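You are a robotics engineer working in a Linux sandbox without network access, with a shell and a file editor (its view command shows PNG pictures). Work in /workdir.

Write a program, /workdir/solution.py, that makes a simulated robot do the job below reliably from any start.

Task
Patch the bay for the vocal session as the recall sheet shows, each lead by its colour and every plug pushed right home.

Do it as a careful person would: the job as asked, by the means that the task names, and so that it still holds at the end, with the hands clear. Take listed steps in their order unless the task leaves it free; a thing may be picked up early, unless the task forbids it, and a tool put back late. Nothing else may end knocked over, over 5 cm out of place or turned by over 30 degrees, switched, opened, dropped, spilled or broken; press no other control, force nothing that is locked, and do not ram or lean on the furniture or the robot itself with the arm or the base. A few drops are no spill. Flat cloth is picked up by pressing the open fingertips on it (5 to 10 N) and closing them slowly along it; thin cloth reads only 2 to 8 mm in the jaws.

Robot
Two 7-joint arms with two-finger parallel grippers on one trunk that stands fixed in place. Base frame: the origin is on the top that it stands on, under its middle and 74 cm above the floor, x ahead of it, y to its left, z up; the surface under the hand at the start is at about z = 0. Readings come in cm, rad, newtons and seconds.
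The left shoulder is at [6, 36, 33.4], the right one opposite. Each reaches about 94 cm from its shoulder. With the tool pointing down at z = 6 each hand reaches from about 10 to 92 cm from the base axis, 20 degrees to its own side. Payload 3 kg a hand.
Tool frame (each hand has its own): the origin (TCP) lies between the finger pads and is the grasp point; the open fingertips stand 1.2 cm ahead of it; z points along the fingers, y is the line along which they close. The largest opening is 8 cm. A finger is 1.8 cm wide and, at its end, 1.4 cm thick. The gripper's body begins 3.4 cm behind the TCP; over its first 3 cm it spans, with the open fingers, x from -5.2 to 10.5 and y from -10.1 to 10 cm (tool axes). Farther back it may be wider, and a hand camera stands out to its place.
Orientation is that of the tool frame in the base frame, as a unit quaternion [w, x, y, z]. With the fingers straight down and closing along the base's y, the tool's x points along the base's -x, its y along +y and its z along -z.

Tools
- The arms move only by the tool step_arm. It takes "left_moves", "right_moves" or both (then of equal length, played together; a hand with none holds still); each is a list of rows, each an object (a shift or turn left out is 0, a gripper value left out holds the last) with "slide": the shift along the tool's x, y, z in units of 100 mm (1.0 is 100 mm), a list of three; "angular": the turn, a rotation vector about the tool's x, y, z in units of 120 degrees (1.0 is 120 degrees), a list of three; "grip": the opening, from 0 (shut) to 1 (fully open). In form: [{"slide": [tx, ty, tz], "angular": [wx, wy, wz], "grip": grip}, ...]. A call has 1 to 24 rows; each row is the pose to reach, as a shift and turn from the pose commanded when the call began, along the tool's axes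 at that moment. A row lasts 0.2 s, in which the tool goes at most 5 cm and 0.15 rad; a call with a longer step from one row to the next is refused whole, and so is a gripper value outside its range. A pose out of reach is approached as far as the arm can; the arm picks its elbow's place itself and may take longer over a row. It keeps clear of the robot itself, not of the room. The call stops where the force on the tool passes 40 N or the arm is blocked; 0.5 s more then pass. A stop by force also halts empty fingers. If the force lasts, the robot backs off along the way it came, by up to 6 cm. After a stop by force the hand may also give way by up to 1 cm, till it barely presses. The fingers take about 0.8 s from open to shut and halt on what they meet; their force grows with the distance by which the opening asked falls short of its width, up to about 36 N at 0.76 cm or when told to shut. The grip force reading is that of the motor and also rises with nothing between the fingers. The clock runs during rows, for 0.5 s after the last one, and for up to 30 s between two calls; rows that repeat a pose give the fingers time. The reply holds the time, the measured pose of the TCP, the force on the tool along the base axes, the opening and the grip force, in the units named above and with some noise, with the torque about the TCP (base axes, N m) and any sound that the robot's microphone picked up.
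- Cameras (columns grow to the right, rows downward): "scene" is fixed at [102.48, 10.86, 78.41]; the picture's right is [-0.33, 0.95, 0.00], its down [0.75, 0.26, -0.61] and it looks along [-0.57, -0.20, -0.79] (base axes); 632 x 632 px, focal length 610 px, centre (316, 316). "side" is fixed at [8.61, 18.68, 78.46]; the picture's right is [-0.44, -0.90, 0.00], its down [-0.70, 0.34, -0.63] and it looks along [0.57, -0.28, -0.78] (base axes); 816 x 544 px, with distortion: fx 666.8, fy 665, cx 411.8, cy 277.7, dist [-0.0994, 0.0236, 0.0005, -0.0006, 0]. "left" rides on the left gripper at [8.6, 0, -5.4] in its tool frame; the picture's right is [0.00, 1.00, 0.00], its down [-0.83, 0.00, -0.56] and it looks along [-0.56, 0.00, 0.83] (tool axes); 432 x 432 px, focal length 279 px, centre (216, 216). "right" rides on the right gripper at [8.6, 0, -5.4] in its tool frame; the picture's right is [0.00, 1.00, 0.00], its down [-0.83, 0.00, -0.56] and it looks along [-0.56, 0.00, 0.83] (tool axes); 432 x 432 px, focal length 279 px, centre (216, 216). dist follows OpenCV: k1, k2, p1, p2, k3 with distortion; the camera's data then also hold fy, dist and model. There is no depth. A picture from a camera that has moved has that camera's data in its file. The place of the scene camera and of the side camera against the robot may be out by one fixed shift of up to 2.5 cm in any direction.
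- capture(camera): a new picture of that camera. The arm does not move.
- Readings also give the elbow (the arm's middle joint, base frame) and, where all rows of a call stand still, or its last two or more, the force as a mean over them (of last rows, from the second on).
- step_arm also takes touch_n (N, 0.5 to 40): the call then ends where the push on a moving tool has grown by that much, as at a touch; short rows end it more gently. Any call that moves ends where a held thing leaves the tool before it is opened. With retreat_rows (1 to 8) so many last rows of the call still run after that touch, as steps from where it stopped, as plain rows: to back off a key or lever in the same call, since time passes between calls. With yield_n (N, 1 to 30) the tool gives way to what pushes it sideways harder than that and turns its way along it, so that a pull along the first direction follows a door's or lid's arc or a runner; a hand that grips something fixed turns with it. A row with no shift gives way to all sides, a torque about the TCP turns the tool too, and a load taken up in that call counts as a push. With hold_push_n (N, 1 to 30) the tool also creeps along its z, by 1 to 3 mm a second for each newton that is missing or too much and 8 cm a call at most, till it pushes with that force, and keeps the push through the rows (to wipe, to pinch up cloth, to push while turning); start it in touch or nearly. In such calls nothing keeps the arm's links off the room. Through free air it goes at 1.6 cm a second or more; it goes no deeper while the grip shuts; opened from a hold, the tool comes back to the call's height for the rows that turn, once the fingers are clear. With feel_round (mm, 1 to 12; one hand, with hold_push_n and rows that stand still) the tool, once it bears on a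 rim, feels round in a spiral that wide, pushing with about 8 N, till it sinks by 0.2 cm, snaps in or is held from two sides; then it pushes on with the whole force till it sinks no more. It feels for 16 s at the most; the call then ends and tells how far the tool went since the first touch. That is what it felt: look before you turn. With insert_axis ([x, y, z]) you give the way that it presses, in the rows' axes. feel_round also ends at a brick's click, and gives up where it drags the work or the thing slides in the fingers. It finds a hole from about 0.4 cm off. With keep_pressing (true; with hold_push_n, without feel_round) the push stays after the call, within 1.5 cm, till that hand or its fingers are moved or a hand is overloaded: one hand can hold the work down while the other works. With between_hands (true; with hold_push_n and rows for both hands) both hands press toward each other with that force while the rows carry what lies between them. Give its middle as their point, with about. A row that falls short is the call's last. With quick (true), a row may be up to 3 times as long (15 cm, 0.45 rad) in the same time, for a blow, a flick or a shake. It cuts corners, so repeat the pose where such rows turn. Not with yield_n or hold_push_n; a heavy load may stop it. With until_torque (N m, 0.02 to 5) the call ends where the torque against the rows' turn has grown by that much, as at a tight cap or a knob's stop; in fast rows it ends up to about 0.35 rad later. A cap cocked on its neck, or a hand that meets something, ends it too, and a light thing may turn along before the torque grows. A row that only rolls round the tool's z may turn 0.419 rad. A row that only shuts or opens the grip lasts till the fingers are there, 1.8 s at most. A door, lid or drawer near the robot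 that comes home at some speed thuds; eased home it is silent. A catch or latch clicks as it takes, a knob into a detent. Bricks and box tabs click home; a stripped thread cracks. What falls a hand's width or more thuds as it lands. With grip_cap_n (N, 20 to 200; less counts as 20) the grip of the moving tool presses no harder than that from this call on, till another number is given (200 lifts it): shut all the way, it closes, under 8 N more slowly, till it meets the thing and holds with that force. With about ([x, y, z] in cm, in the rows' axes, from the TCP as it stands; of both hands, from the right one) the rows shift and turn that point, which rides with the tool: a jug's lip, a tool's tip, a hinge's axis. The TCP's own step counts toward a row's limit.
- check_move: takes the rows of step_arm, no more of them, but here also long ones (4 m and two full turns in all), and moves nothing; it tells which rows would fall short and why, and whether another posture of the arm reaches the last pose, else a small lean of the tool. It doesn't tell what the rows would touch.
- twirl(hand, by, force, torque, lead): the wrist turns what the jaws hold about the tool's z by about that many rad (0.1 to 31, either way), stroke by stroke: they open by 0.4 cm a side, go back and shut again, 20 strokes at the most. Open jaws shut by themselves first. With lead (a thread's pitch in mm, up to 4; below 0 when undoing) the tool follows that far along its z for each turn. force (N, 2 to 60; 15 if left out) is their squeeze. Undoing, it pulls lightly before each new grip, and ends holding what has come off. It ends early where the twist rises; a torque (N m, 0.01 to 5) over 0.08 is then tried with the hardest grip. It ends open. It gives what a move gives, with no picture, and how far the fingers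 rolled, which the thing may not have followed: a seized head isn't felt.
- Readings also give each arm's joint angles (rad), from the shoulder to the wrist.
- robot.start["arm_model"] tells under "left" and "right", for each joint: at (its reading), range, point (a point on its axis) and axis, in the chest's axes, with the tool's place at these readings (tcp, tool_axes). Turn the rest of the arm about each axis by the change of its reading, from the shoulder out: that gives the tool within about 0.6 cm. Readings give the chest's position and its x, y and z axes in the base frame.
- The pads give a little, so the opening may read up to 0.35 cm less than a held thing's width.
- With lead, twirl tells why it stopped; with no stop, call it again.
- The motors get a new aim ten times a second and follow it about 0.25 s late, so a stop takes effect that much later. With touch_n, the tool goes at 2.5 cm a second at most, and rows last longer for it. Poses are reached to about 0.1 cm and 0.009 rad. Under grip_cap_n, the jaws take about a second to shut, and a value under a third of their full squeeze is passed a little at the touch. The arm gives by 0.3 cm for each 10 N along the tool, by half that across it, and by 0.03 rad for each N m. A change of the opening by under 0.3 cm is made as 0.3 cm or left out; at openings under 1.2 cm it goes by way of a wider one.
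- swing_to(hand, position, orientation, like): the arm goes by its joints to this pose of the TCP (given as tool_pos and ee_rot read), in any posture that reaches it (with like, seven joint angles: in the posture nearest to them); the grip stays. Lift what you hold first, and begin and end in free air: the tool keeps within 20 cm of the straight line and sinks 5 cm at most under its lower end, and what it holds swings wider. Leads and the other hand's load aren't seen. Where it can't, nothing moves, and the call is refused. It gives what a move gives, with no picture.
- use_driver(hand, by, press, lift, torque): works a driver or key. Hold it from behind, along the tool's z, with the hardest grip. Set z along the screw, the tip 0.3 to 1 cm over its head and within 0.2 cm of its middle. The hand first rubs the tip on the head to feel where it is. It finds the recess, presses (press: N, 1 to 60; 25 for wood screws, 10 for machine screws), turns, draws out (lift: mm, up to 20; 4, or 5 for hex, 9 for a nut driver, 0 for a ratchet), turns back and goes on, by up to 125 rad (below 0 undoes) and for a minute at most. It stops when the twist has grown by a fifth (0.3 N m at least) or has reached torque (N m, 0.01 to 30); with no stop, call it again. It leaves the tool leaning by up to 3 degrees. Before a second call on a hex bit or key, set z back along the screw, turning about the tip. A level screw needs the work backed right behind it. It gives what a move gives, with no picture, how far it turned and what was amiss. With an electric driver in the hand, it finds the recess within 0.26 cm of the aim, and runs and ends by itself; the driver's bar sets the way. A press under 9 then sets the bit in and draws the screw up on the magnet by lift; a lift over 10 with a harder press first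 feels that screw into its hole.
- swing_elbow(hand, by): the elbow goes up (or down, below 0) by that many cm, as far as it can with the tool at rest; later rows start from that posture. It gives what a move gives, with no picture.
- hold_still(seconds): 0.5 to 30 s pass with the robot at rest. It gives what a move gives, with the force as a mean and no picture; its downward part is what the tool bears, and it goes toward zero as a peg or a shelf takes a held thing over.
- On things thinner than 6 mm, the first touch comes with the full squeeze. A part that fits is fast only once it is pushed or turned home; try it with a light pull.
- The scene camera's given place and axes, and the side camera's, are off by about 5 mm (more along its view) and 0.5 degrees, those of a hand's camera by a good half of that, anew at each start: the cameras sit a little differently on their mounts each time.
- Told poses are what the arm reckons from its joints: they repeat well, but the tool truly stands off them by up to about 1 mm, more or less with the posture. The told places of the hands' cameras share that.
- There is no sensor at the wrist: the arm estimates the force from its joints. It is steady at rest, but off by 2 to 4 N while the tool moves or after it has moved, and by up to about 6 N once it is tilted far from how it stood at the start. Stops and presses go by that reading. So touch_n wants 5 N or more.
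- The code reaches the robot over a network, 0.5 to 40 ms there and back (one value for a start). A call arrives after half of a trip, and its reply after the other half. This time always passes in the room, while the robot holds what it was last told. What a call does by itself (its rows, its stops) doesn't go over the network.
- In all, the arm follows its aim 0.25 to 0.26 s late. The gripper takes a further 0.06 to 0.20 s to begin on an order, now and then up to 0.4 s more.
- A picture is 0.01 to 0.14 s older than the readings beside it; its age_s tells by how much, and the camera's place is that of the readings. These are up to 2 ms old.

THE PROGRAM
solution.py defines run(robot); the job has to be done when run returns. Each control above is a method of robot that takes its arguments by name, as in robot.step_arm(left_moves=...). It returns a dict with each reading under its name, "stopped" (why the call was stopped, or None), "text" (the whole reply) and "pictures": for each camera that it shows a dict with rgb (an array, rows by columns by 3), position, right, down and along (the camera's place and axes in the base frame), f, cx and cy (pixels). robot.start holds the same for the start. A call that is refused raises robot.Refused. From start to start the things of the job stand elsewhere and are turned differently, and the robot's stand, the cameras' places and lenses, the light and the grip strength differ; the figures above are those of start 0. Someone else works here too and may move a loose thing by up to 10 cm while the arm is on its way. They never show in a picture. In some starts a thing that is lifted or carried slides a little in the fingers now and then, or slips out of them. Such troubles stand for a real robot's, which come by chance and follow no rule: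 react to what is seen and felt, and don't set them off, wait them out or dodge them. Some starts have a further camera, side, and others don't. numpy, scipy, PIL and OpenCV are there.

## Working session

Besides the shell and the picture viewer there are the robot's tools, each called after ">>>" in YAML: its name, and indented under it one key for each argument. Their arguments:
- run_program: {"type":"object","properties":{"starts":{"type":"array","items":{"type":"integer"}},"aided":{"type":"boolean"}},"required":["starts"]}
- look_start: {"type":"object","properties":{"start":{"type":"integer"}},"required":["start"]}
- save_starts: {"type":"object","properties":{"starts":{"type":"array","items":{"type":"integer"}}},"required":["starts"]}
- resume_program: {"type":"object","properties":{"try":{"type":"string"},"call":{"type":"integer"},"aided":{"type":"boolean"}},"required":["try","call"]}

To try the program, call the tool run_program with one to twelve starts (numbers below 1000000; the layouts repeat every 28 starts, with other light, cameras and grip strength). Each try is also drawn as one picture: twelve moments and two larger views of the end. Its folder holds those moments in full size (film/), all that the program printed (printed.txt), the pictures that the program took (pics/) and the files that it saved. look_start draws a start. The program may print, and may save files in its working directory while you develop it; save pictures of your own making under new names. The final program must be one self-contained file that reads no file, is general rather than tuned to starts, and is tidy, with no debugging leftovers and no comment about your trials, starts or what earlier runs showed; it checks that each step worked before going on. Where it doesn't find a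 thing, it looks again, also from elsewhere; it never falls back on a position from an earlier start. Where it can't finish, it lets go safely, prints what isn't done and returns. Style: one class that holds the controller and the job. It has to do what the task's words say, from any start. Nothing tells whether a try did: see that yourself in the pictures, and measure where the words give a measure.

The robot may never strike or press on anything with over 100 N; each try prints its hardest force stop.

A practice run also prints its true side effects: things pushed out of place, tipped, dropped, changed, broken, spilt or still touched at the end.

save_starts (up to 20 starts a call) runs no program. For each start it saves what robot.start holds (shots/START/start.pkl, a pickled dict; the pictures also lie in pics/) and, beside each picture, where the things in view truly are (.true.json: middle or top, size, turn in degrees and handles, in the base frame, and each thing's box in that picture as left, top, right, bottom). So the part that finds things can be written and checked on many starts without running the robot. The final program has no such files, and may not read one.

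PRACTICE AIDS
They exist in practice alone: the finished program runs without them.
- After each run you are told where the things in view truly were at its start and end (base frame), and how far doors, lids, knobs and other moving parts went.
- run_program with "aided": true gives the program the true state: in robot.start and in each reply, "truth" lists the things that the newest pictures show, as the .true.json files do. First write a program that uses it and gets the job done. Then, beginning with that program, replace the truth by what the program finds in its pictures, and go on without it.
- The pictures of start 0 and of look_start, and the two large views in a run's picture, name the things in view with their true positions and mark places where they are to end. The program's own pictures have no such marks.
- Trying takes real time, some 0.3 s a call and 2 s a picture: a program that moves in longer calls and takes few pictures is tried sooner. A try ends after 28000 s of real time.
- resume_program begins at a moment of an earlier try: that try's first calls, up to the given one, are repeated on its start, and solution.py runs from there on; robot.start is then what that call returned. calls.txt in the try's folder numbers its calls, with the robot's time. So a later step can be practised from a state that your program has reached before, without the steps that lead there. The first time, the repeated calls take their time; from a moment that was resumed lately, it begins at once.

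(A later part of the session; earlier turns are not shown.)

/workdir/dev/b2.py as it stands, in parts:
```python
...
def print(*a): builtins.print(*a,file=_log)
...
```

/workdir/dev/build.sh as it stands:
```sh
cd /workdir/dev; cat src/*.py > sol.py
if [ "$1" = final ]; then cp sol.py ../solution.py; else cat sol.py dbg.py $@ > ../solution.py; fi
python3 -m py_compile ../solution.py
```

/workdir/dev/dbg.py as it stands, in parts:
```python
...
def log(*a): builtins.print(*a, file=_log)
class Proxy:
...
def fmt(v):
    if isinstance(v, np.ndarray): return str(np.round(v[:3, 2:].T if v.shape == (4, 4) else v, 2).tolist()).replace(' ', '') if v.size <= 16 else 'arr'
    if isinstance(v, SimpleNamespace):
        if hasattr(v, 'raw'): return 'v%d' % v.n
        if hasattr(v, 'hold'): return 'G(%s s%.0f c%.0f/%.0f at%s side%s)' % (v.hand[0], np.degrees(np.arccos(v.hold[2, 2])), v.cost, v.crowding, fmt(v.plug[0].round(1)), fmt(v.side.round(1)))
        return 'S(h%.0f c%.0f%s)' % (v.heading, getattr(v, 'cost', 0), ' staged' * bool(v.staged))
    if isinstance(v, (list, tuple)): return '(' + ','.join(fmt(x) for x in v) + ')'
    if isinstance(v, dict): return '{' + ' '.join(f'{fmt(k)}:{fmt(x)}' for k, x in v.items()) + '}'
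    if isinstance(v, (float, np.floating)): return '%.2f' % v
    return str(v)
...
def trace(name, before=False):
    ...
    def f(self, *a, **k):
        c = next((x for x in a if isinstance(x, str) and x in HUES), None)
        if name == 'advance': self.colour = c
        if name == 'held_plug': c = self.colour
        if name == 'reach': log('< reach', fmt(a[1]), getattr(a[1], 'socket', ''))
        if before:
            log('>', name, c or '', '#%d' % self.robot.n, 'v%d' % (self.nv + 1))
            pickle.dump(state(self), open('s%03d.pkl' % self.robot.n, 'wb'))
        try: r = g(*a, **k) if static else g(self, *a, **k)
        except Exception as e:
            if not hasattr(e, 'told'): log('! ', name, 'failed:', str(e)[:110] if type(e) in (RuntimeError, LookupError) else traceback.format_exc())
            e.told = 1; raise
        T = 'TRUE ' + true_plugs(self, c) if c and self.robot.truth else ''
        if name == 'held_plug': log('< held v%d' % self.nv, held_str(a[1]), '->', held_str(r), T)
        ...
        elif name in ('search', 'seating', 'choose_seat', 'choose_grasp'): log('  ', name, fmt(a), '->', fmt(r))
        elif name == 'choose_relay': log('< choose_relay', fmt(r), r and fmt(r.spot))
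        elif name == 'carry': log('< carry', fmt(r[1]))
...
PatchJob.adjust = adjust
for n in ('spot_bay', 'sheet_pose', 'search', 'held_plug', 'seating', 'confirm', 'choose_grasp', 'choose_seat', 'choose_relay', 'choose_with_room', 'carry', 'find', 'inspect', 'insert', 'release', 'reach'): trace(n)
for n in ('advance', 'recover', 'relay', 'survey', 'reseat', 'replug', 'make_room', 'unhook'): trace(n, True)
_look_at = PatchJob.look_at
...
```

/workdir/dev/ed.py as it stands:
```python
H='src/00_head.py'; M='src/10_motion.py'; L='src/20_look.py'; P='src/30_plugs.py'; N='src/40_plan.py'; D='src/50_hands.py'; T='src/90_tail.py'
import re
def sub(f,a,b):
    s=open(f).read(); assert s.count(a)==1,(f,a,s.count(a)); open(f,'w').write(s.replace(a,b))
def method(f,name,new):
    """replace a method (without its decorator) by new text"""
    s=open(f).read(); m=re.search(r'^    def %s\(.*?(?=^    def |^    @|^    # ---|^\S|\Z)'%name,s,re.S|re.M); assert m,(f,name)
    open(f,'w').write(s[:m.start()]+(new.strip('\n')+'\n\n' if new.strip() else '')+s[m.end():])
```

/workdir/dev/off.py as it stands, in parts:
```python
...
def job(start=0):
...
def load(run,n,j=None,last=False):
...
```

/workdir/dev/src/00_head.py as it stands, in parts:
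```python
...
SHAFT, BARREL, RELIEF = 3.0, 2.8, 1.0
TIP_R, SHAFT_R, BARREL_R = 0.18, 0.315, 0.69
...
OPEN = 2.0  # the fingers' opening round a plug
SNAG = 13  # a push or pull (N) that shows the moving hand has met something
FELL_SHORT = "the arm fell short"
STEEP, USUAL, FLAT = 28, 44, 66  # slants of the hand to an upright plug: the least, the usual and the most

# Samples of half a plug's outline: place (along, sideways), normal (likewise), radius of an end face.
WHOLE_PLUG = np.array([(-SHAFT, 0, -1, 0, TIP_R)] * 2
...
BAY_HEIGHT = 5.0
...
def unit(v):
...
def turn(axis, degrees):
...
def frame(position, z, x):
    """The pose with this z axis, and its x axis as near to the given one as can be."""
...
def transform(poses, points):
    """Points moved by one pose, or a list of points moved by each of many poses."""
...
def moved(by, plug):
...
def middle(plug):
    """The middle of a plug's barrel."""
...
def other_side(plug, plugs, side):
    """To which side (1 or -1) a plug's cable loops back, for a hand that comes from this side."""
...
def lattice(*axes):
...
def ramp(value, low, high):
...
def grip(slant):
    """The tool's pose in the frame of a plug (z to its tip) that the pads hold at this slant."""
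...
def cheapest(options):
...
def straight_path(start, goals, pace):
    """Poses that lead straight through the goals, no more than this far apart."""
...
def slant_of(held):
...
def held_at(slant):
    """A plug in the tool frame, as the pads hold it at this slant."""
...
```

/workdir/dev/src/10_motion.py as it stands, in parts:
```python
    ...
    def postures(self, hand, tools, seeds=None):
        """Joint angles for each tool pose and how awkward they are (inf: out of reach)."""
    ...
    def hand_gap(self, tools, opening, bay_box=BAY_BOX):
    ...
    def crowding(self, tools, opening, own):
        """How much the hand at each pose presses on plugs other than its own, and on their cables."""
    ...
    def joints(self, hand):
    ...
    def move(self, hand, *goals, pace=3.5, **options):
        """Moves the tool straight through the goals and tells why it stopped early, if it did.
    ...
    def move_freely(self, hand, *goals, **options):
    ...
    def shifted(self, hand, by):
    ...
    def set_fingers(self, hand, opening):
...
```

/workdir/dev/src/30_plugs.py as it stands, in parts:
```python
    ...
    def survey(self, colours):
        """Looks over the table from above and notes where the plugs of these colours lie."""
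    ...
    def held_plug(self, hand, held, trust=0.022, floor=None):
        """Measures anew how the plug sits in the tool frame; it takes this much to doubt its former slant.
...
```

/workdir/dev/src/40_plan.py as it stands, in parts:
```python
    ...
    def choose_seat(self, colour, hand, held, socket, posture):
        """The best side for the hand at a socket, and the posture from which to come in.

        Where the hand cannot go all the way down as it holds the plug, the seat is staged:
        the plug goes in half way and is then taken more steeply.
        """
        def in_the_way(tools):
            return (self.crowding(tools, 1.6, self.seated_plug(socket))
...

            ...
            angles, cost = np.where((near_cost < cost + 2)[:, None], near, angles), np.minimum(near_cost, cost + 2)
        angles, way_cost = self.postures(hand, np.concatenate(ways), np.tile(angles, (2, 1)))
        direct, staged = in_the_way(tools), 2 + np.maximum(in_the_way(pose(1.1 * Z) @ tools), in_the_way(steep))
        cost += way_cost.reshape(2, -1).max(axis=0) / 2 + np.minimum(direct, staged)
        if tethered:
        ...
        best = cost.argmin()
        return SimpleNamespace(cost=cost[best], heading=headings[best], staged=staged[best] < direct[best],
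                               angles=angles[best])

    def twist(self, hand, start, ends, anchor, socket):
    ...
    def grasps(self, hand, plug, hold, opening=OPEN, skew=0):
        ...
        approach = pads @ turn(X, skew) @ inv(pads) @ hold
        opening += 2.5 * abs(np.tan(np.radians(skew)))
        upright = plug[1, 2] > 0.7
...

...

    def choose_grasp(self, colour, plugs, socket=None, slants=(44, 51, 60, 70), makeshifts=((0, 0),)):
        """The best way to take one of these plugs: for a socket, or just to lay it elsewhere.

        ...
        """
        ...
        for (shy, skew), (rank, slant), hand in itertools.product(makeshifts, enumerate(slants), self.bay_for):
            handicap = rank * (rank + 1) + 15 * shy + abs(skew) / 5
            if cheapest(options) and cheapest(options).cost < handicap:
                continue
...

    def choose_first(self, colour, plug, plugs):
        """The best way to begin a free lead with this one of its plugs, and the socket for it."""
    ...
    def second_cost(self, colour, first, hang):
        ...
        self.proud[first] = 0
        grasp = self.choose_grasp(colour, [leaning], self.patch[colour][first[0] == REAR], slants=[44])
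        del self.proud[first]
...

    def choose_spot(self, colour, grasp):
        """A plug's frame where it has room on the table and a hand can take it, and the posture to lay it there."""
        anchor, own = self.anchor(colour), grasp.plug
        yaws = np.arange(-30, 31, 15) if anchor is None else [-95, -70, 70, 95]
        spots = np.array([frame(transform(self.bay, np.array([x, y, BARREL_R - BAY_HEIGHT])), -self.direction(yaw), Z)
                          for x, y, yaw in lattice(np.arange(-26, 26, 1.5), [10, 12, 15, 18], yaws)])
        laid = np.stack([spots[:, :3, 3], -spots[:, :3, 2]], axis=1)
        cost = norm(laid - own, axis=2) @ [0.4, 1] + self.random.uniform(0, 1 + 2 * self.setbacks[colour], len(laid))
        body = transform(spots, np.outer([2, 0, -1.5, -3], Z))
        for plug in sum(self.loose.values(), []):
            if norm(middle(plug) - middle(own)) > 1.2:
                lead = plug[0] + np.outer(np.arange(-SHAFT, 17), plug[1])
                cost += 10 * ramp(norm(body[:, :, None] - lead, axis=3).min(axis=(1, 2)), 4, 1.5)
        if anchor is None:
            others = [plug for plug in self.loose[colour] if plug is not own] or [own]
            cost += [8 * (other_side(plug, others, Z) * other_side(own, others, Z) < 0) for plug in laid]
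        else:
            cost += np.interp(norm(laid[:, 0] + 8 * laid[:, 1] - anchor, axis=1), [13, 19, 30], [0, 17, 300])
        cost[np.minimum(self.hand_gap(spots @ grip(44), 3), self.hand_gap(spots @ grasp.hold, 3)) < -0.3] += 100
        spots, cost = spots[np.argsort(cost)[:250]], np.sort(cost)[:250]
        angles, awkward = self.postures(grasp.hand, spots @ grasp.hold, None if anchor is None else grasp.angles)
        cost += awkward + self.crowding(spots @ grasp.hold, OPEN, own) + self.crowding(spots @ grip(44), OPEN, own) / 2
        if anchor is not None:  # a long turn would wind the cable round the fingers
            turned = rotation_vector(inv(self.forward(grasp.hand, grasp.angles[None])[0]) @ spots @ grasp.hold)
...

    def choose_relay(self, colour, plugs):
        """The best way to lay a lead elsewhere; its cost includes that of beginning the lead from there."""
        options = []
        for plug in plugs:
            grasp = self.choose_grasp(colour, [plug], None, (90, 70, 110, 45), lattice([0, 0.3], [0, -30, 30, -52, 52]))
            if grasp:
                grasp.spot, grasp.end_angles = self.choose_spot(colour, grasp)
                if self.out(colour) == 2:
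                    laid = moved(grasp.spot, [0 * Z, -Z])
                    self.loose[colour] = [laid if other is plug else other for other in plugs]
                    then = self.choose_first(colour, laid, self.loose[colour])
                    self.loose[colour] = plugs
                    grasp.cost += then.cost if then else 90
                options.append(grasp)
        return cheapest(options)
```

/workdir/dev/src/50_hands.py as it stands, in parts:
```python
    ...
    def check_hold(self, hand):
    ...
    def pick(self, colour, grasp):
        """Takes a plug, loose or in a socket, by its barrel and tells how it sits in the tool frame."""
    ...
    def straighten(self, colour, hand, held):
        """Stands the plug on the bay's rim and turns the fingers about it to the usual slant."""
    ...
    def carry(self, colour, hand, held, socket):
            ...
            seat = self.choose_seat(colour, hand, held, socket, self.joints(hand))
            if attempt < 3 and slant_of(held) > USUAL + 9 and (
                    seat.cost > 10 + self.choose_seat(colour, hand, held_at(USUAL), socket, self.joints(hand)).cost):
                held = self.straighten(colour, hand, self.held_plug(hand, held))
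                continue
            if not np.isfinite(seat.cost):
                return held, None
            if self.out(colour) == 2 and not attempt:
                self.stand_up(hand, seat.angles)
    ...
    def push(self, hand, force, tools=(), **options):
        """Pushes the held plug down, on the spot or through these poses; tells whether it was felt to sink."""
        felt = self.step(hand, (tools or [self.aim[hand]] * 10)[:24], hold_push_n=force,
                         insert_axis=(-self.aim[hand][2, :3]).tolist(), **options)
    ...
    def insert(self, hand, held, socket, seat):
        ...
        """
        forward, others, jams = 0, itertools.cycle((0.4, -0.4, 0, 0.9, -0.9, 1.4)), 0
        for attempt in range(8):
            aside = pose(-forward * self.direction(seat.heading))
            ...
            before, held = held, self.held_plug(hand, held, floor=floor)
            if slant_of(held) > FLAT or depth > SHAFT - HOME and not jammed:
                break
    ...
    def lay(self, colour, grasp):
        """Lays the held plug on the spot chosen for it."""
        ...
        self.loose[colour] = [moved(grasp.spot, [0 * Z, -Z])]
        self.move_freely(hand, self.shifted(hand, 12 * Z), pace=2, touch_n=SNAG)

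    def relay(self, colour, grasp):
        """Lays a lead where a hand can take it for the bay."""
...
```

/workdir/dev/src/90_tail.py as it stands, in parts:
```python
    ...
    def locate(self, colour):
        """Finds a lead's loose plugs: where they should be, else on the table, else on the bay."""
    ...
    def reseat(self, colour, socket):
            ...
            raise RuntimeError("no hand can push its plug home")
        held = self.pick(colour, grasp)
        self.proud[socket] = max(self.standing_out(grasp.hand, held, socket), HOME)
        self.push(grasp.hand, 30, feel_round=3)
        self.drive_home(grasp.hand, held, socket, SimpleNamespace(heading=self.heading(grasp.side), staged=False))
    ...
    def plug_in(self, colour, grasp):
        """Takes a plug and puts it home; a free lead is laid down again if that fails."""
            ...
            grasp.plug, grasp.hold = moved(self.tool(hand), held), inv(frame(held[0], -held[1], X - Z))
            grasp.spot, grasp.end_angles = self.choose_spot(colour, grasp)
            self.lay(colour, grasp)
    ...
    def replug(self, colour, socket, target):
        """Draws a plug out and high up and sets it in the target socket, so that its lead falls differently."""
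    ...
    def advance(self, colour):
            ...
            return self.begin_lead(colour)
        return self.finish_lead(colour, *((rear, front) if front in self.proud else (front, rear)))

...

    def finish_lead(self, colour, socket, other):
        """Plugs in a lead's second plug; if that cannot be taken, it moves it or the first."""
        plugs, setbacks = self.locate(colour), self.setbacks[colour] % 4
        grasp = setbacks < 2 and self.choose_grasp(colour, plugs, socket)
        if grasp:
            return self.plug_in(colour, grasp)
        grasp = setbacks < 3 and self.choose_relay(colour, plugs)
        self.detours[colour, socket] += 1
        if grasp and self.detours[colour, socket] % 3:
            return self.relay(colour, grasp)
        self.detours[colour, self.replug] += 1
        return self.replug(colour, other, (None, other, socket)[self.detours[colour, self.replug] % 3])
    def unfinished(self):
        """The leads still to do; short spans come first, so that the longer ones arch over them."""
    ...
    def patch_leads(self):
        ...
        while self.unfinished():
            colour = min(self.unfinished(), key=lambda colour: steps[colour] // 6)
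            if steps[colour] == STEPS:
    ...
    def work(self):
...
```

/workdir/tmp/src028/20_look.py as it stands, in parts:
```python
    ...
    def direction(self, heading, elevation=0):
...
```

```bash
cd /workdir/dev; cat > e.py <<'EOF'
from ed import *
sub(N,'''        Where the hand cannot go all the way down as it holds the plug, the seat is staged:
        the plug goes in half way and is then taken more steeply.
''','''        Where the hand cannot go all the way down as it holds the plug, the seat is staged:
        the plug goes in half way and is then taken more steeply. A plug that is held very
        flat may have to be straightened first.
''')
sub(N,'''        return SimpleNamespace(cost=cost[best], heading=headings[best], staged=staged[best] < direct[best],
                               angles=angles[best])
''','''        seats = [SimpleNamespace(cost=cost[best], heading=headings[best], angles=angles[best],
                                 staged=staged[best] < direct[best], straighten=False)]
        if slant_of(held) > USUAL + 9 and cost[best] > 14:
            seats.append(self.choose_seat(colour, hand, held_at(USUAL), socket, posture))
            seats[1].cost, seats[1].straighten = seats[1].cost + 14, True
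        return cheapest(seats)
''')
sub(D,'''            if attempt < 3 and slant_of(held) > USUAL + 9 and (
                    seat.cost > 10 + self.choose_seat(colour, hand, held_at(USUAL), socket, self.joints(hand)).cost):
                held = self.straighten(colour, hand, self.held_plug(hand, held))
                continue
            if not np.isfinite(seat.cost):
                return held, None
''','''            if seat.straighten and attempt < 3:
                held = self.straighten(colour, hand, self.held_plug(hand, held))
                continue
            if seat.straighten or not np.isfinite(seat.cost):
                return held, None
''')
sub(D,'''        forward, others, jams = 0, itertools.cycle((0.4, -0.4, 0, 0.9, -0.9, 1.4)), 0
''','''        forward, others = 0, itertools.cycle((0.4, -0.4, 0, 0.9, -0.9, 1.4))
        jams, slant = 0, slant_of(held)
''')
sub(D,"if slant_of(held) > FLAT or depth","if slant_of(held) > slant + 18 or depth")
sub(N,"opening += 2.5 * abs(","opening += 3.2 * abs(")
sub(N,"slants=(44, 51, 60, 70), makeshifts","slants=(USUAL, 51, 60, 70), makeshifts")
sub(N,"handicap = rank * (rank + 1) + 15 * shy + abs(skew) / 5\n","handicap = min(rank * (rank + 1), 12) + 15 * shy + abs(skew) / 5 + 10 * bool(socket and (shy or skew))\n")
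sub(N,"slants=[44])","slants=[USUAL])")
method(N,'choose_spot','''
    def choose_spot(self, colour, grasp):
        """A plug's frame where it has room on the table and a hand can take it, and the posture to lay it there."""
        own, usual = grasp.plug, grip(USUAL)
        spots = np.array([frame(transform(self.bay, np.array([x, y, BARREL_R - BAY_HEIGHT])), -self.direction(yaw), Z)
                          for x, y, yaw in lattice(np.arange(-26, 26, 1.5), [10, 12, 15, 18], np.arange(-30, 31, 15))])
        laid = np.stack([spots[:, :3, 3], -spots[:, :3, 2]], axis=1)
        cost = norm(laid - own, axis=2) @ [0.4, 1] + self.random.uniform(0, 1 + 2 * self.setbacks[colour], len(laid))
        body = transform(spots, np.outer([2, 0, -1.5, -3], Z))
        for plug in sum(self.loose.values(), []):
            if norm(middle(plug) - middle(own)) > 1.2:
                lead = plug[0] + np.outer(np.arange(-SHAFT, 17), plug[1])
                cost += 10 * ramp(norm(body[:, :, None] - lead, axis=3).min(axis=(1, 2)), 4, 1.5)
        others = [plug for plug in self.loose[colour] if plug is not own] or [own]
        cost += [8 * (other_side(plug, others, Z) * other_side(own, others, Z) < 0) for plug in laid]
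        cost[np.minimum(self.hand_gap(spots @ usual, 3), self.hand_gap(spots @ grasp.hold, 3)) < -0.3] += 100
        spots, cost = spots[np.argsort(cost)[:250]], np.sort(cost)[:250]
        angles, awkward = self.postures(grasp.hand, spots @ grasp.hold)
        cost += awkward + self.crowding(spots @ grasp.hold, OPEN, own) + self.crowding(spots @ usual, OPEN, own) / 2
        for hand, yaw in itertools.product(self.bay_for, (-10, 10)):
            cost += np.minimum(self.postures(hand, spots @ turn(X, yaw) @ usual)[1], 10) / 2
        return spots[cost.argmin()], angles[cost.argmin()]
''')
method(N,'choose_relay','''
    def choose_relay(self, colour, plugs):
        """The best way to lay a free lead elsewhere; its cost includes that of beginning the lead from there."""
        options, noted = [], self.loose[colour]
        for plug in plugs:
            grasp = self.choose_grasp(colour, [plug], None, (90, 70, 110, USUAL), MAKESHIFTS)
            if grasp:
                grasp.spot, grasp.end_angles = self.choose_spot(colour, grasp)
                laid = moved(grasp.spot, [0 * Z, -Z])
                self.loose[colour] = [laid if other is plug else other for other in plugs]
                then = self.choose_first(colour, laid, self.loose[colour])
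                self.loose[colour] = noted
                grasp.cost += then.cost if then else 90
                options.append(grasp)
        return cheapest(options)
''')
sub(H,'''STEEP, USUAL, FLAT = 28, 44, 66  # slants of the hand to an upright plug: the least, the usual and the most
''','''STEEP, USUAL, FLAT = 28, 44, 66  # slants of the hand to an upright plug: the least, the usual and the most
MAKESHIFTS = list(itertools.product((0, 0.3), (0, -15, 15, -30, 30, -48, 48)))  # holds so far shy and so far askew
''')
method(T,'finish_lead','''
    def finish_lead(self, colour, socket, other):
        """Plugs in a lead's second plug; if that cannot be taken, it moves the first."""
        plugs, setbacks = self.locate(colour), self.setbacks[colour] % 5
        slants = (60, 70, 90, 51, USUAL) if setbacks % 2 else (USUAL, 51, 60, 36, 70, 90)
        grasp = setbacks < 4 and self.choose_grasp(colour, plugs, socket, slants, MAKESHIFTS)
        if grasp:
            return self.plug_in(colour, grasp)
        self.detours[colour, self.replug] += 1
        return self.replug(colour, other, (None, other, socket)[self.detours[colour, self.replug] % 3])
''')
sub(T,'''colour = min(self.unfinished(), key=lambda colour: steps[colour] // 6)''',
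 '''colour = min(self.unfinished(), key=lambda colour: steps[colour] // (5 if self.out(colour) == 2 else 14))''')
sub(D,'''        self.pick(colour, grasp)
        self.lay(colour, grasp)
''','''        self.pick(colour, grasp)
        self.lay(colour, grasp)
''')
sub(D,'''        self.move_freely(hand, self.shifted(hand, 12 * Z), pace=2, touch_n=SNAG)
''','''        self.move_freely(hand, self.shifted(hand, 12 * Z), pace=2, touch_n=SNAG)
        self.survey([colour])
''')
sub('dbg.py',"'insert', 'release', 'reach'): trace(n)","'enter', 'release', 'reach'): trace(n)")
sub('dbg.py',"'make_room', 'unhook'): trace","'make_room', 'unhook', 'straighten'): trace")
sub('dbg.py',"'G(%s s%.0f c%.0f/%.0f at%s side%s)' % (v.hand[0], np.degrees(np.arccos(v.hold[2, 2])),","'G(%s s%.0f%s c%.0f/%.0f at%s side%s)' % (v.hand[0], np.degrees(np.arccos(v.hold[2, 2])), ' o%.1f' % v.opening if v.opening != OPEN else '',")
sub('dbg.py',"' staged' * bool(v.staged))","' staged' * bool(v.staged) + ' STRAIGHTEN' * getattr(v, 'straighten', False))")
EOF
python3 e.py; sh build.sh; cat > p5.py <<'EOF'
from off import *
from multiprocessing import Pool
def one(arg):
    c,sock,x,sgn=arg
    j=job(); vars(j).update(pickle.load(open('/workdir/runs/019_start23/s637.pkl','rb')))
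    for k in j.loose: j.loose[k]=[]
    j.proud={}
    for k in ['yellow','red','purple','orange','white','green']:
        if k==c: break
        for s in j.patch[k]: j.proud[s]=0
    j.proud[j.patch[c][1-sock]]=0
    out=[]
    for d in (1.0,1.6,3):
        row=[]; t=time.time()
        for tilt in (30,47,60,75,90):
            a=np.radians(tilt); ax=np.array([sgn*np.sin(a),-0.12*(tilt<80),np.cos(a)]); ax=unit(ax)
            p=moved(j.bay,np.array([[x,5.5+d,max(.69,3*ax[2]+.1)-5.0],ax]))
            j.loose[c]=[p]; g=j.choose_grasp(c,[p],j.patch[c][sock],(44,51,60,36,70,90),MAKESHIFTS)
            row.append('none        ' if not g else '%s%2.0f o%.1f c%2.0f'%(g.hand[0],np.degrees(np.arccos(g.hold[2,2])),g.opening,g.cost))
        out.append(f'{c:7}{sock} x{x} {sgn:2} d{d} '+' | '.join(row)+' %.0fs'%(time.time()-t))
    return '\n'.join(out)
for r in Pool(2).imap(one,[(c,0,x,s) for c,x in (('orange',-4),('red',8),('green',2)) for s in (1,-1)]): print(r,flush=True)
EOF
OMP_NUM_THREADS=1 timeout 570 python3 p5.py
```

```text
multiprocessing.pool.RemoteTraceback: 
"""
Traceback (most recent call last):
  File "/workdir/dev/p5.py", line 18, in one
    j.loose[c]=[p]; g=j.choose_grasp(c,[p],j.patch[c][sock],(44,51,60,36,70,90),MAKESHIFTS)
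                      ~~~~~~~~~~~~~~^^^^^^^^^^^^^^^^^^^^^^^^^^^^^^^^^^^^^^^^^^^^^^^^^^^^^^^
  File "/workdir/dev/sol.py", line 1098, in choose_grasp
    seat = self.choose_seat(colour, hand, held_at(slant), socket, grasp.angles)
  File "/workdir/dev/sol.py", line 1032, in choose_seat
    cost += np.interp(twist - harmless, [0, 100, 300], [0, 25, 40])
ValueError: operands could not be broadcast together with shapes (31,) (62,) (31,) 
"""

The above exception was the direct cause of the following exception:

Traceback (most recent call last):
  File "/workdir/dev/p5.py", line 22, in <module>
    for r in Pool(2).imap(one,[(c,0,x,s) for c,x in (('orange',-4),('red',8),('green',2)) for s in (1,-1)]): print(r,flush=True)
             ~~~~~~~~~~~~^^^^^^^^^^^^^^^^^^^^^^^^^^^^^^^^^^^^^^^^^^^^^^^^^^^^^^^^^^^^^^^^^^^^^^^^^^^^^^^^^^
ValueError: operands could not be broadcast together with shapes (31,) (62,) (31,) 
```

```bash
cd /workdir/dev; grep -n "def choose_seat" -A 34 ../tmp/src028/40_plan.py | sed -n 12,35p; grep -n "def carry" -A 22 ../tmp/src028/50_hands.py
```

```text
44-        tethered = anchor is not None
45-        free = np.arange(-30, 31, 5) if socket[0] == FRONT else np.array([-110, -100, -90, -80, 80, 90, 100, 110])
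46-        headings = np.arange(-150, 151, 10) if tethered else free
47-        tools = np.array([self.seat_pose(hand, held, socket, heading) for heading in headings])
48-        steep = tools @ frame(held[0], -held[1], X - Z) @ grip(STEEP)
49-        starts = np.array([pose(self.lead_in(colour, socket, heading)[0]) for heading in headings]) @ tools
50-        angles, cost = self.postures(hand, tools)
51-        if tethered:
52-            near, near_cost = self.postures(hand, tools, posture)
53-            angles, cost = np.where((near_cost < cost + 2)[:, None], near, angles), np.minimum(near_cost, cost + 2)
54-        angles, start_cost = self.postures(hand, starts, angles)
55-        direct, staged = in_the_way(tools), 2 + np.maximum(in_the_way(pose(1.1 * Z) @ tools), in_the_way(steep))
56-        cost += start_cost / 2 + np.minimum(direct, staged)
57-        if tethered:
58-            harmless = 175 + 6 * norm(self.socket_place(socket) - anchor)
59-            twist = abs(self.twist(hand, posture, angles, anchor, socket))
60-            cost += np.interp(twist - harmless, [0, 100, 300], [0, 25, 40])
61-            cost += 10 * ramp(abs(angles - posture).max(axis=1), 2.3, 3)
62-        cost += abs(headings) / (12 if socket[0] == FRONT else 80)
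63-        best = cost.argmin()
64-        return SimpleNamespace(cost=cost[best], heading=headings[best], staged=staged[best] < direct[best],
65-                               angles=angles[best])
66-
67-    def twist(self, hand, start, ends, anchor, socket):
65:    def carry(self, colour, hand, held, socket):
66-        """Brings the held plug over a socket; tells how it sits then, and how it is to go in if it can."""
67-        for attempt in range(3):
68-            seat = self.choose_seat(colour, hand, held, socket, self.joints(hand))
69-            if not np.isfinite(seat.cost):
70-                return held, None
71-            if self.out(colour) == 2 and not attempt:
72-                self.stand_up(hand, seat.angles)
73-            self.glide(hand, seat.angles)
74-            before, held = held, self.held_plug(hand, held)
75-            if norm(held - before) < 0.3:
76-                break
77-        seated = self.seat_pose(hand, held, socket, seat.heading)
78-        self.move_freely(hand, *(pose(by) @ seated for by in self.lead_in(colour, socket, seat.heading)), pace=1.5)
79-        return self.held_plug(hand, held, trust=0.1), seat
80-
81-    def push(self, hand, force):
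82-        """Feels round for the socket and pushes down; tells whether the plug was felt to go in."""
83-        felt = self.step(hand, [self.aim[hand]] * 4, hold_push_n=force, feel_round=3,
84-                         insert_axis=(-self.aim[hand][2, :3]).tolist())
85-        self.check_hold(hand)
86-        return "it sank" in (felt or "")
87-
```

```bash
cd /workdir/dev; cat > e.py <<'EOF'
from ed import *
sub(N,'''        angles, way_cost = self.postures(hand, np.concatenate(ways), np.tile(angles, (2, 1)))
''','''        angles, way_cost = self.postures(hand, np.concatenate(ways), np.tile(angles, (2, 1)))
        angles = angles[:len(tools)]
''')
sub(D,"(tools or [self.aim[hand]] * 10)[:24]","(tools or [self.aim[hand]] * (4 if options else 10))[:24]")
EOF
python3 e.py; sh build.sh; OMP_NUM_THREADS=1 timeout 570 python3 p5.py
```

```text
orange 0 x-4  1 d1.0 l44 o2.0 c11 | l44 o2.9 c35 | l44 o3.8 c41 | none         | none         21s
orange 0 x-4  1 d1.6 l44 o2.0 c12 | l36 o2.0 c28 | l44 o3.8 c35 | none         | none         21s
orange 0 x-4  1 d3 l44 o2.0 c12 | l44 o2.0 c 9 | l44 o2.0 c11 | l51 o2.0 c22 | l90 o2.0 c52 13s
orange 0 x-4 -1 d1.0 l44 o2.0 c23 | l44 o5.6 c51 | r36 o3.8 c55 | none         | none         30s
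orange 0 x-4 -1 d1.6 r36 o2.0 c24 | r36 o2.9 c47 | l44 o5.6 c50 | none         | none         39s
orange 0 x-4 -1 d3 r36 o2.0 c24 | r36 o2.0 c24 | r44 o2.0 c33 | r90 o2.0 c57 | none         88s
red    0 x8  1 d1.0 r44 o2.0 c16 | r44 o2.9 c42 | r44 o3.8 c47 | none         | none         22s
red    0 x8  1 d1.6 r44 o2.0 c16 | r36 o2.0 c37 | r44 o3.8 c41 | none         | none         29s
red    0 x8  1 d3 r44 o2.0 c16 | r44 o2.0 c15 | r44 o2.0 c19 | r51 o2.9 c43 | none         30s
red    0 x8 -1 d1.0 r36 o2.0 c27 | r51 o5.6 c47 | r36 o3.8 c55 | none         | none         38s
red    0 x8 -1 d1.6 r36 o2.0 c26 | r36 o2.0 c35 | l44 o3.8 c49 | none         | none         45s
red    0 x8 -1 d3 r36 o2.0 c26 | l44 o2.0 c25 | l44 o2.0 c22 | r70 o2.0 c43 | none         66s
green  0 x2  1 d1.0 l44 o2.0 c19 | r44 o5.6 c36 | l44 o3.8 c50 | none         | none         27s
green  0 x2  1 d1.6 l44 o2.0 c18 | r44 o5.6 c35 | l44 o3.8 c44 | none         | none         31s
green  0 x2  1 d3 l44 o2.0 c18 | l44 o2.0 c24 | l44 o2.0 c24 | l44 o5.6 c50 | none         47s
green  0 x2 -1 d1.0 r44 o2.0 c 3 | r44 o2.9 c28 | r44 o3.8 c35 | none         | none         18s
green  0 x2 -1 d1.6 r44 o2.0 c 2 | r36 o2.0 c25 | r44 o3.8 c29 | none         | none         19s
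green  0 x2 -1 d3 r44 o2.0 c 2 | r44 o2.0 c 9 | r44 o2.0 c11 | r51 o5.6 c35 | none         15s
```

```bash
cd /workdir/runs; grep -H "failed:" 02[0-8]_*/log.txt 01[5-9]_*/log.txt | grep -v look_at | sed 's/log.txt:! *//' | cut -c1-130 | sed 's/^[^ ]*\///' | sort | uniq -c | sort -rn | head -30; ls -d 02[0-8]_* 01[5-9]_* | wc -l; grep -H -i "left the\|leaves\|slipped\|thud" 0[12]*/log.txt | cut -c1-170 | head -20
```

```text
     54 insert failed: the plug would not go home
     37 confirm failed: the plug is no longer where it was seen
     33 advance failed: the fingers met something on the way to the plug
     24 advance failed: the plug would not go home
     18 relay failed: no plug is in the fingers
     18 pick failed: the fingers met something on the way to the plug
     18 insert failed: no plug is in the fingers
     16 replug failed: no hand can draw its plug out
     16 relay failed: the fingers met something on the way to the plug
     14 advance failed: no plug is in the fingers
     12 reach failed: no free way for the arm
     10 advance failed: the yellow lead was not found
      8 reseat failed: the plug would not go home
      7 replug failed: the fingers met something on the way to the plug
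      7 release failed: the arm fell short
      5 carry failed: the plug cannot be set in as it is held
      5 advance failed: swing_to was refused: it found no way there; nothing moved
      4 pick failed: the plug is no longer where it was seen
      4 make_room failed: no hand can take its plug
      4 carry failed: swing_to was refused: it found no way there; nothing moved
      4 advance failed: the plug is no longer where it was seen
      4 advance failed: the lead was not found
      4 advance failed: the arm fell short
      3 replug failed: the hand or the lead is caught
      3 advance failed: the plug could not be set in as it was held
      2 pick failed: no plug is in the fingers
      2 pick failed: no free way for the arm
      2 inspect failed: stopped (right hand): the arm was blocked (forearm on something outside); the commanded pose is now t
      2 insert failed: the plug did not find its socket
      2 held_plug failed: no plug is in the fingers
76
015_start15/log.txt:   #511 t838 step_ l [61.58, -20.81, 9.29] F [-4.9, 3.1, 2.9] w 0.0 q [-0.1, 1.6, 1.1, 1.6, -0.4, -0.2, -1.1] stopped in row 3 (left hand): the held t
015_start25/log.txt:   #923 t1613 step_ l [49.32, -3.4, 12.57] F [-0.5, -0.7, -0.5] w 2.36 q [0.4, 0.4, 0.3, 2.2, 1.4, 0.5, 0.9]  ['thud']
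015_start25/log.txt:   #966 t1670 step_ l [50.61, -3.64, 12.56] F [-1.7, -1.0, 0.2] w 2.36 q [0.4, 0.4, 0.3, 2.1, 1.3, 0.6, 0.9]  ['thud']
015_start25/log.txt:   #1050 t1782 step_ l [51.93, -4.4, 12.51] F [1.0, -3.1, -0.2] w 2.36 q [0.4, 0.5, 0.2, 2.0, 1.0, 0.9, 0.9]  ['thud']
015_start25/log.txt:   #1114 t1896 step_ l [44.84, -17.0, 8.83] F [0.1, -2.9, 0.3] w 0.0 q [0.2, 0.8, 0.6, 2.0, 1.9, 0.7, -2.9] stopped in row 4 (left hand): the held thi
015_start5/log.txt:   #846 t1435 swing r [45.85, -20.77, 27.94] F [1.4, 0.1, -0.5] w 8.0 q [0.2, -0.3, 0.3, 2.6, -0.3, 0.8, 0.1]  ['thud']
015_start6/log.txt:   #502 t899 swing l [33.67, -4.13, 33.74] F [0.1, -0.6, 0.5] w 1.03 q [0.2, -0.5, 0.8, 2.5, 0.5, 0.7, 1.2]  ['pop, thud']
016_start10/log.txt: * #681 st r (67.35,-27.01,22.23) F2 w1.96  heard=thud | t1219 [-0.4, 0.8, 0.5, 1.2, 0.2, 1.7, -2.4]
017_start13/log.txt: * #685 st r (63.74,-23.10,11.81) F1 w0.00 the held thing left the tool  | t1138 [-0.1, 1.0, 0.4, 1.2, -0.1, 1.8, -2.8]
017_start13/log.txt:!  carry failed: stopped in row 10 (right hand): the held thing left the tool; the commanded pose is now the measured one
017_start7/log.txt: * #393 st r (63.71,-22.91,11.81) F2 w0.00 the held thing left the tool  | t645 [-0.1, 1.0, 0.5, 1.2, -0.3, 1.8, -2.9]
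017_start7/log.txt:!  carry failed: stopped in row 10 (right hand): the held thing left the tool; the commanded pose is now the measured one
018_start26/log.txt: * #265 sw l (31.99,44.01,44.97) F2 w8.00  heard=thud | t500 [-0.2, -0.9, -0.1, 2.5, -0.0, 1.5, -0.2]
018_start26/log.txt: * #1711 st l (63.16,-15.85,36.09) F4 w0.00 the held thing left the tool heard=pop, thud | t2994 [0.3, 0.7, 0.5, 1.1, 0.5, 1.2, -1.6]
018_start26/log.txt:!  replug failed: stopped in row 18 (left hand): the held thing left the tool; the commanded pose is now the measured one
019_start23/log.txt: * #130 sw r (50.01,5.37,32.17) F1 w4.00  heard=thud | t248 [0.2, 0.7, 1.0, 1.3, -0.8, 2.0, -3.1]
019_start26/log.txt: * #256 sw l (60.68,3.99,28.01) F3 w2.00  heard=thud, thud, thud | t478 [0.2, 0.3, 0.2, 1.9, 0.6, 1.0, -0.3]
024_start23/log.txt: * #245 st l (56.84,-4.16,23.46) F2 w1.21  heard=thud | t2091 [0.5, 0.8, 0.1, 1.1, 0.1, 1.8, -0.1]
024_start23/log.txt: * #718 sw r (49.77,3.05,18.87) F1 w1.95  heard=thud | t3029 [0.4, 0.8, 0.3, 1.2, -0.0, 1.9, -1.4]
024_start23/log.txt:   raw stopped in row 4 (right hand): the held thing left the tool; the commanded pose is now the measured one
```

```bash
cd /workdir/dev; cat > e17.py <<'EOF'

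class Faulty(PatchJob):
    """injects one fault at the first try of each plug"""
    LEADS = ('purple', 'orange', 'green')
    FIRST = ['flat90', 'flat70', None]
    SECOND = ['putback', 'flat70', 'drop', 'flat90', 'putback', 'drop2']
    def unfinished(self): return [c for c in super().unfinished() if c in self.LEADS]
    def advance(self, c):
        if not hasattr(self, 'done'):
            self.done = set(); self.k1 = self.k2 = int(abs(self.robot.start['left_tool_pos'][0]) * 100)
        key = c, self.out(c); self.fault = None
        if key not in self.done and self.out(c):
            self.done.add(key)
            if key[1] == 2: self.k1 += 1; self.fault = self.FIRST[self.k1 % len(self.FIRST)]
            else: self.k2 += 1; self.fault = self.SECOND[self.k2 % len(self.SECOND)]
            log('> FAULT', c, self.fault)
        return super().advance(c)
    def plug_in(self, c, g):
        if (self.fault or '').startswith('flat'):
            g2 = self.choose_grasp(c, [g.plug], None, (int(self.fault[4:]),), ((0, 0), (0.3, 0)))
            if g2: g2.socket, g2.heading = g.socket, g.heading; g = g2
            else: log('> FAULT not possible'); self.fault = 'topple'
        return super().plug_in(c, g)
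    def carry(self, c, h, held, socket):
        fault, self.fault = self.fault or '', None
        if fault.startswith('flat'): held = self.straighten(c, h, self.held_plug(h, held))
        if fault == 'drop2': self.set_fingers(h, 2.6); self.set_fingers(h, 0)
        held, seat = super().carry(c, h, held, socket)
        if fault == 'topple' and seat:
            d = self.direction(seat.heading)
            self.move(h, self.shifted(h, -1.2 * d), self.shifted(h, -1.2 * d - 0.9 * Z), pace=0.5)
            self.push(h, 12); self.push(h, 12, straight_path(self.aim[h], [self.shifted(h, 2.4 * d)], 0.2))
            self.move(h, self.shifted(h, 2.5 * Z), pace=0.5)
            held = self.held_plug(h, held); self.move(h, *seat.way[::-1], pace=1.5)
            held = self.straighten(c, h, self.held_plug(h, held))
            held, seat = super().carry(c, h, held, socket)
        if fault == 'putback':
            self.move(h, *seat.way[::-1], pace=1.5); raise RuntimeError('injected')
        if fault == 'drop': self.set_fingers(h, 2.6); self.set_fingers(h, 0); self.check_hold(h)
        return held, seat
def run(robot):
    t = time.time(); j = Faulty(Proxy(robot))
    try: j.work()
    except Exception: log(traceback.format_exc())
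    log('END', fmt(j.proud), '%.0fs' % (time.time() - t))
EOF
sh build.sh e17.py; cat lg.py; python3 -c "
import pickle
for s in range(28):
    o=pickle.load(open(f'/workdir/shots/{s}/start.pkl','rb')); print(s,int(abs(o['left_tool_pos'][0])*100)%6,end='; ')
"
```

```text
import sys,re
# usage: lg.py RUN starts,comma [colour initials | odd]
run,starts,what=sys.argv[1],sys.argv[2].split(','),(sys.argv[3:]+['odd'])[0]
for s in starts:
    print('==',s); steps=[[]]
    for l in open(f'/workdir/runs/{run}_start{s}/log.txt'):
        if l.startswith('   '): continue
        l=l.split('|')[0].rstrip().replace('-0.0,','0,').replace('0.0,','0,').replace('the force on the tool changed by as much as was asked','TOUCH').replace('heard=','')
        l=re.sub(r'(\d\d\.\d)\d',r'\1',l).replace(' side[0,0,1.0]','')
        if l.startswith('> advance'): steps.append([])
        steps[-1].append(l[:170])
    for st in steps:
        t='\n'.join(st)
        if what=='odd':
            ok=len(re.findall(r'^ \* ',t,re.M))<=1 and t.count('\n> ')<=(st is steps[0]) and '! ' not in t and ('snap' in t or st is steps[0])
            if not ok: print(t)
        elif st is not steps[0] and st[0][10] in what: print(t)
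0 3; 1 0; 2 3; 3 1; 4 5; 5 0; 6 0; 7 3; 8 5; 9 0; 10 0; 11 5; 12 0; 13 4; 14 0; 15 0; 16 2; 17 5; 18 1; 19 0; 20 5; 21 3; 22 2; 23 2; 24 2; 25 3; 26 4; 27 0; 
```

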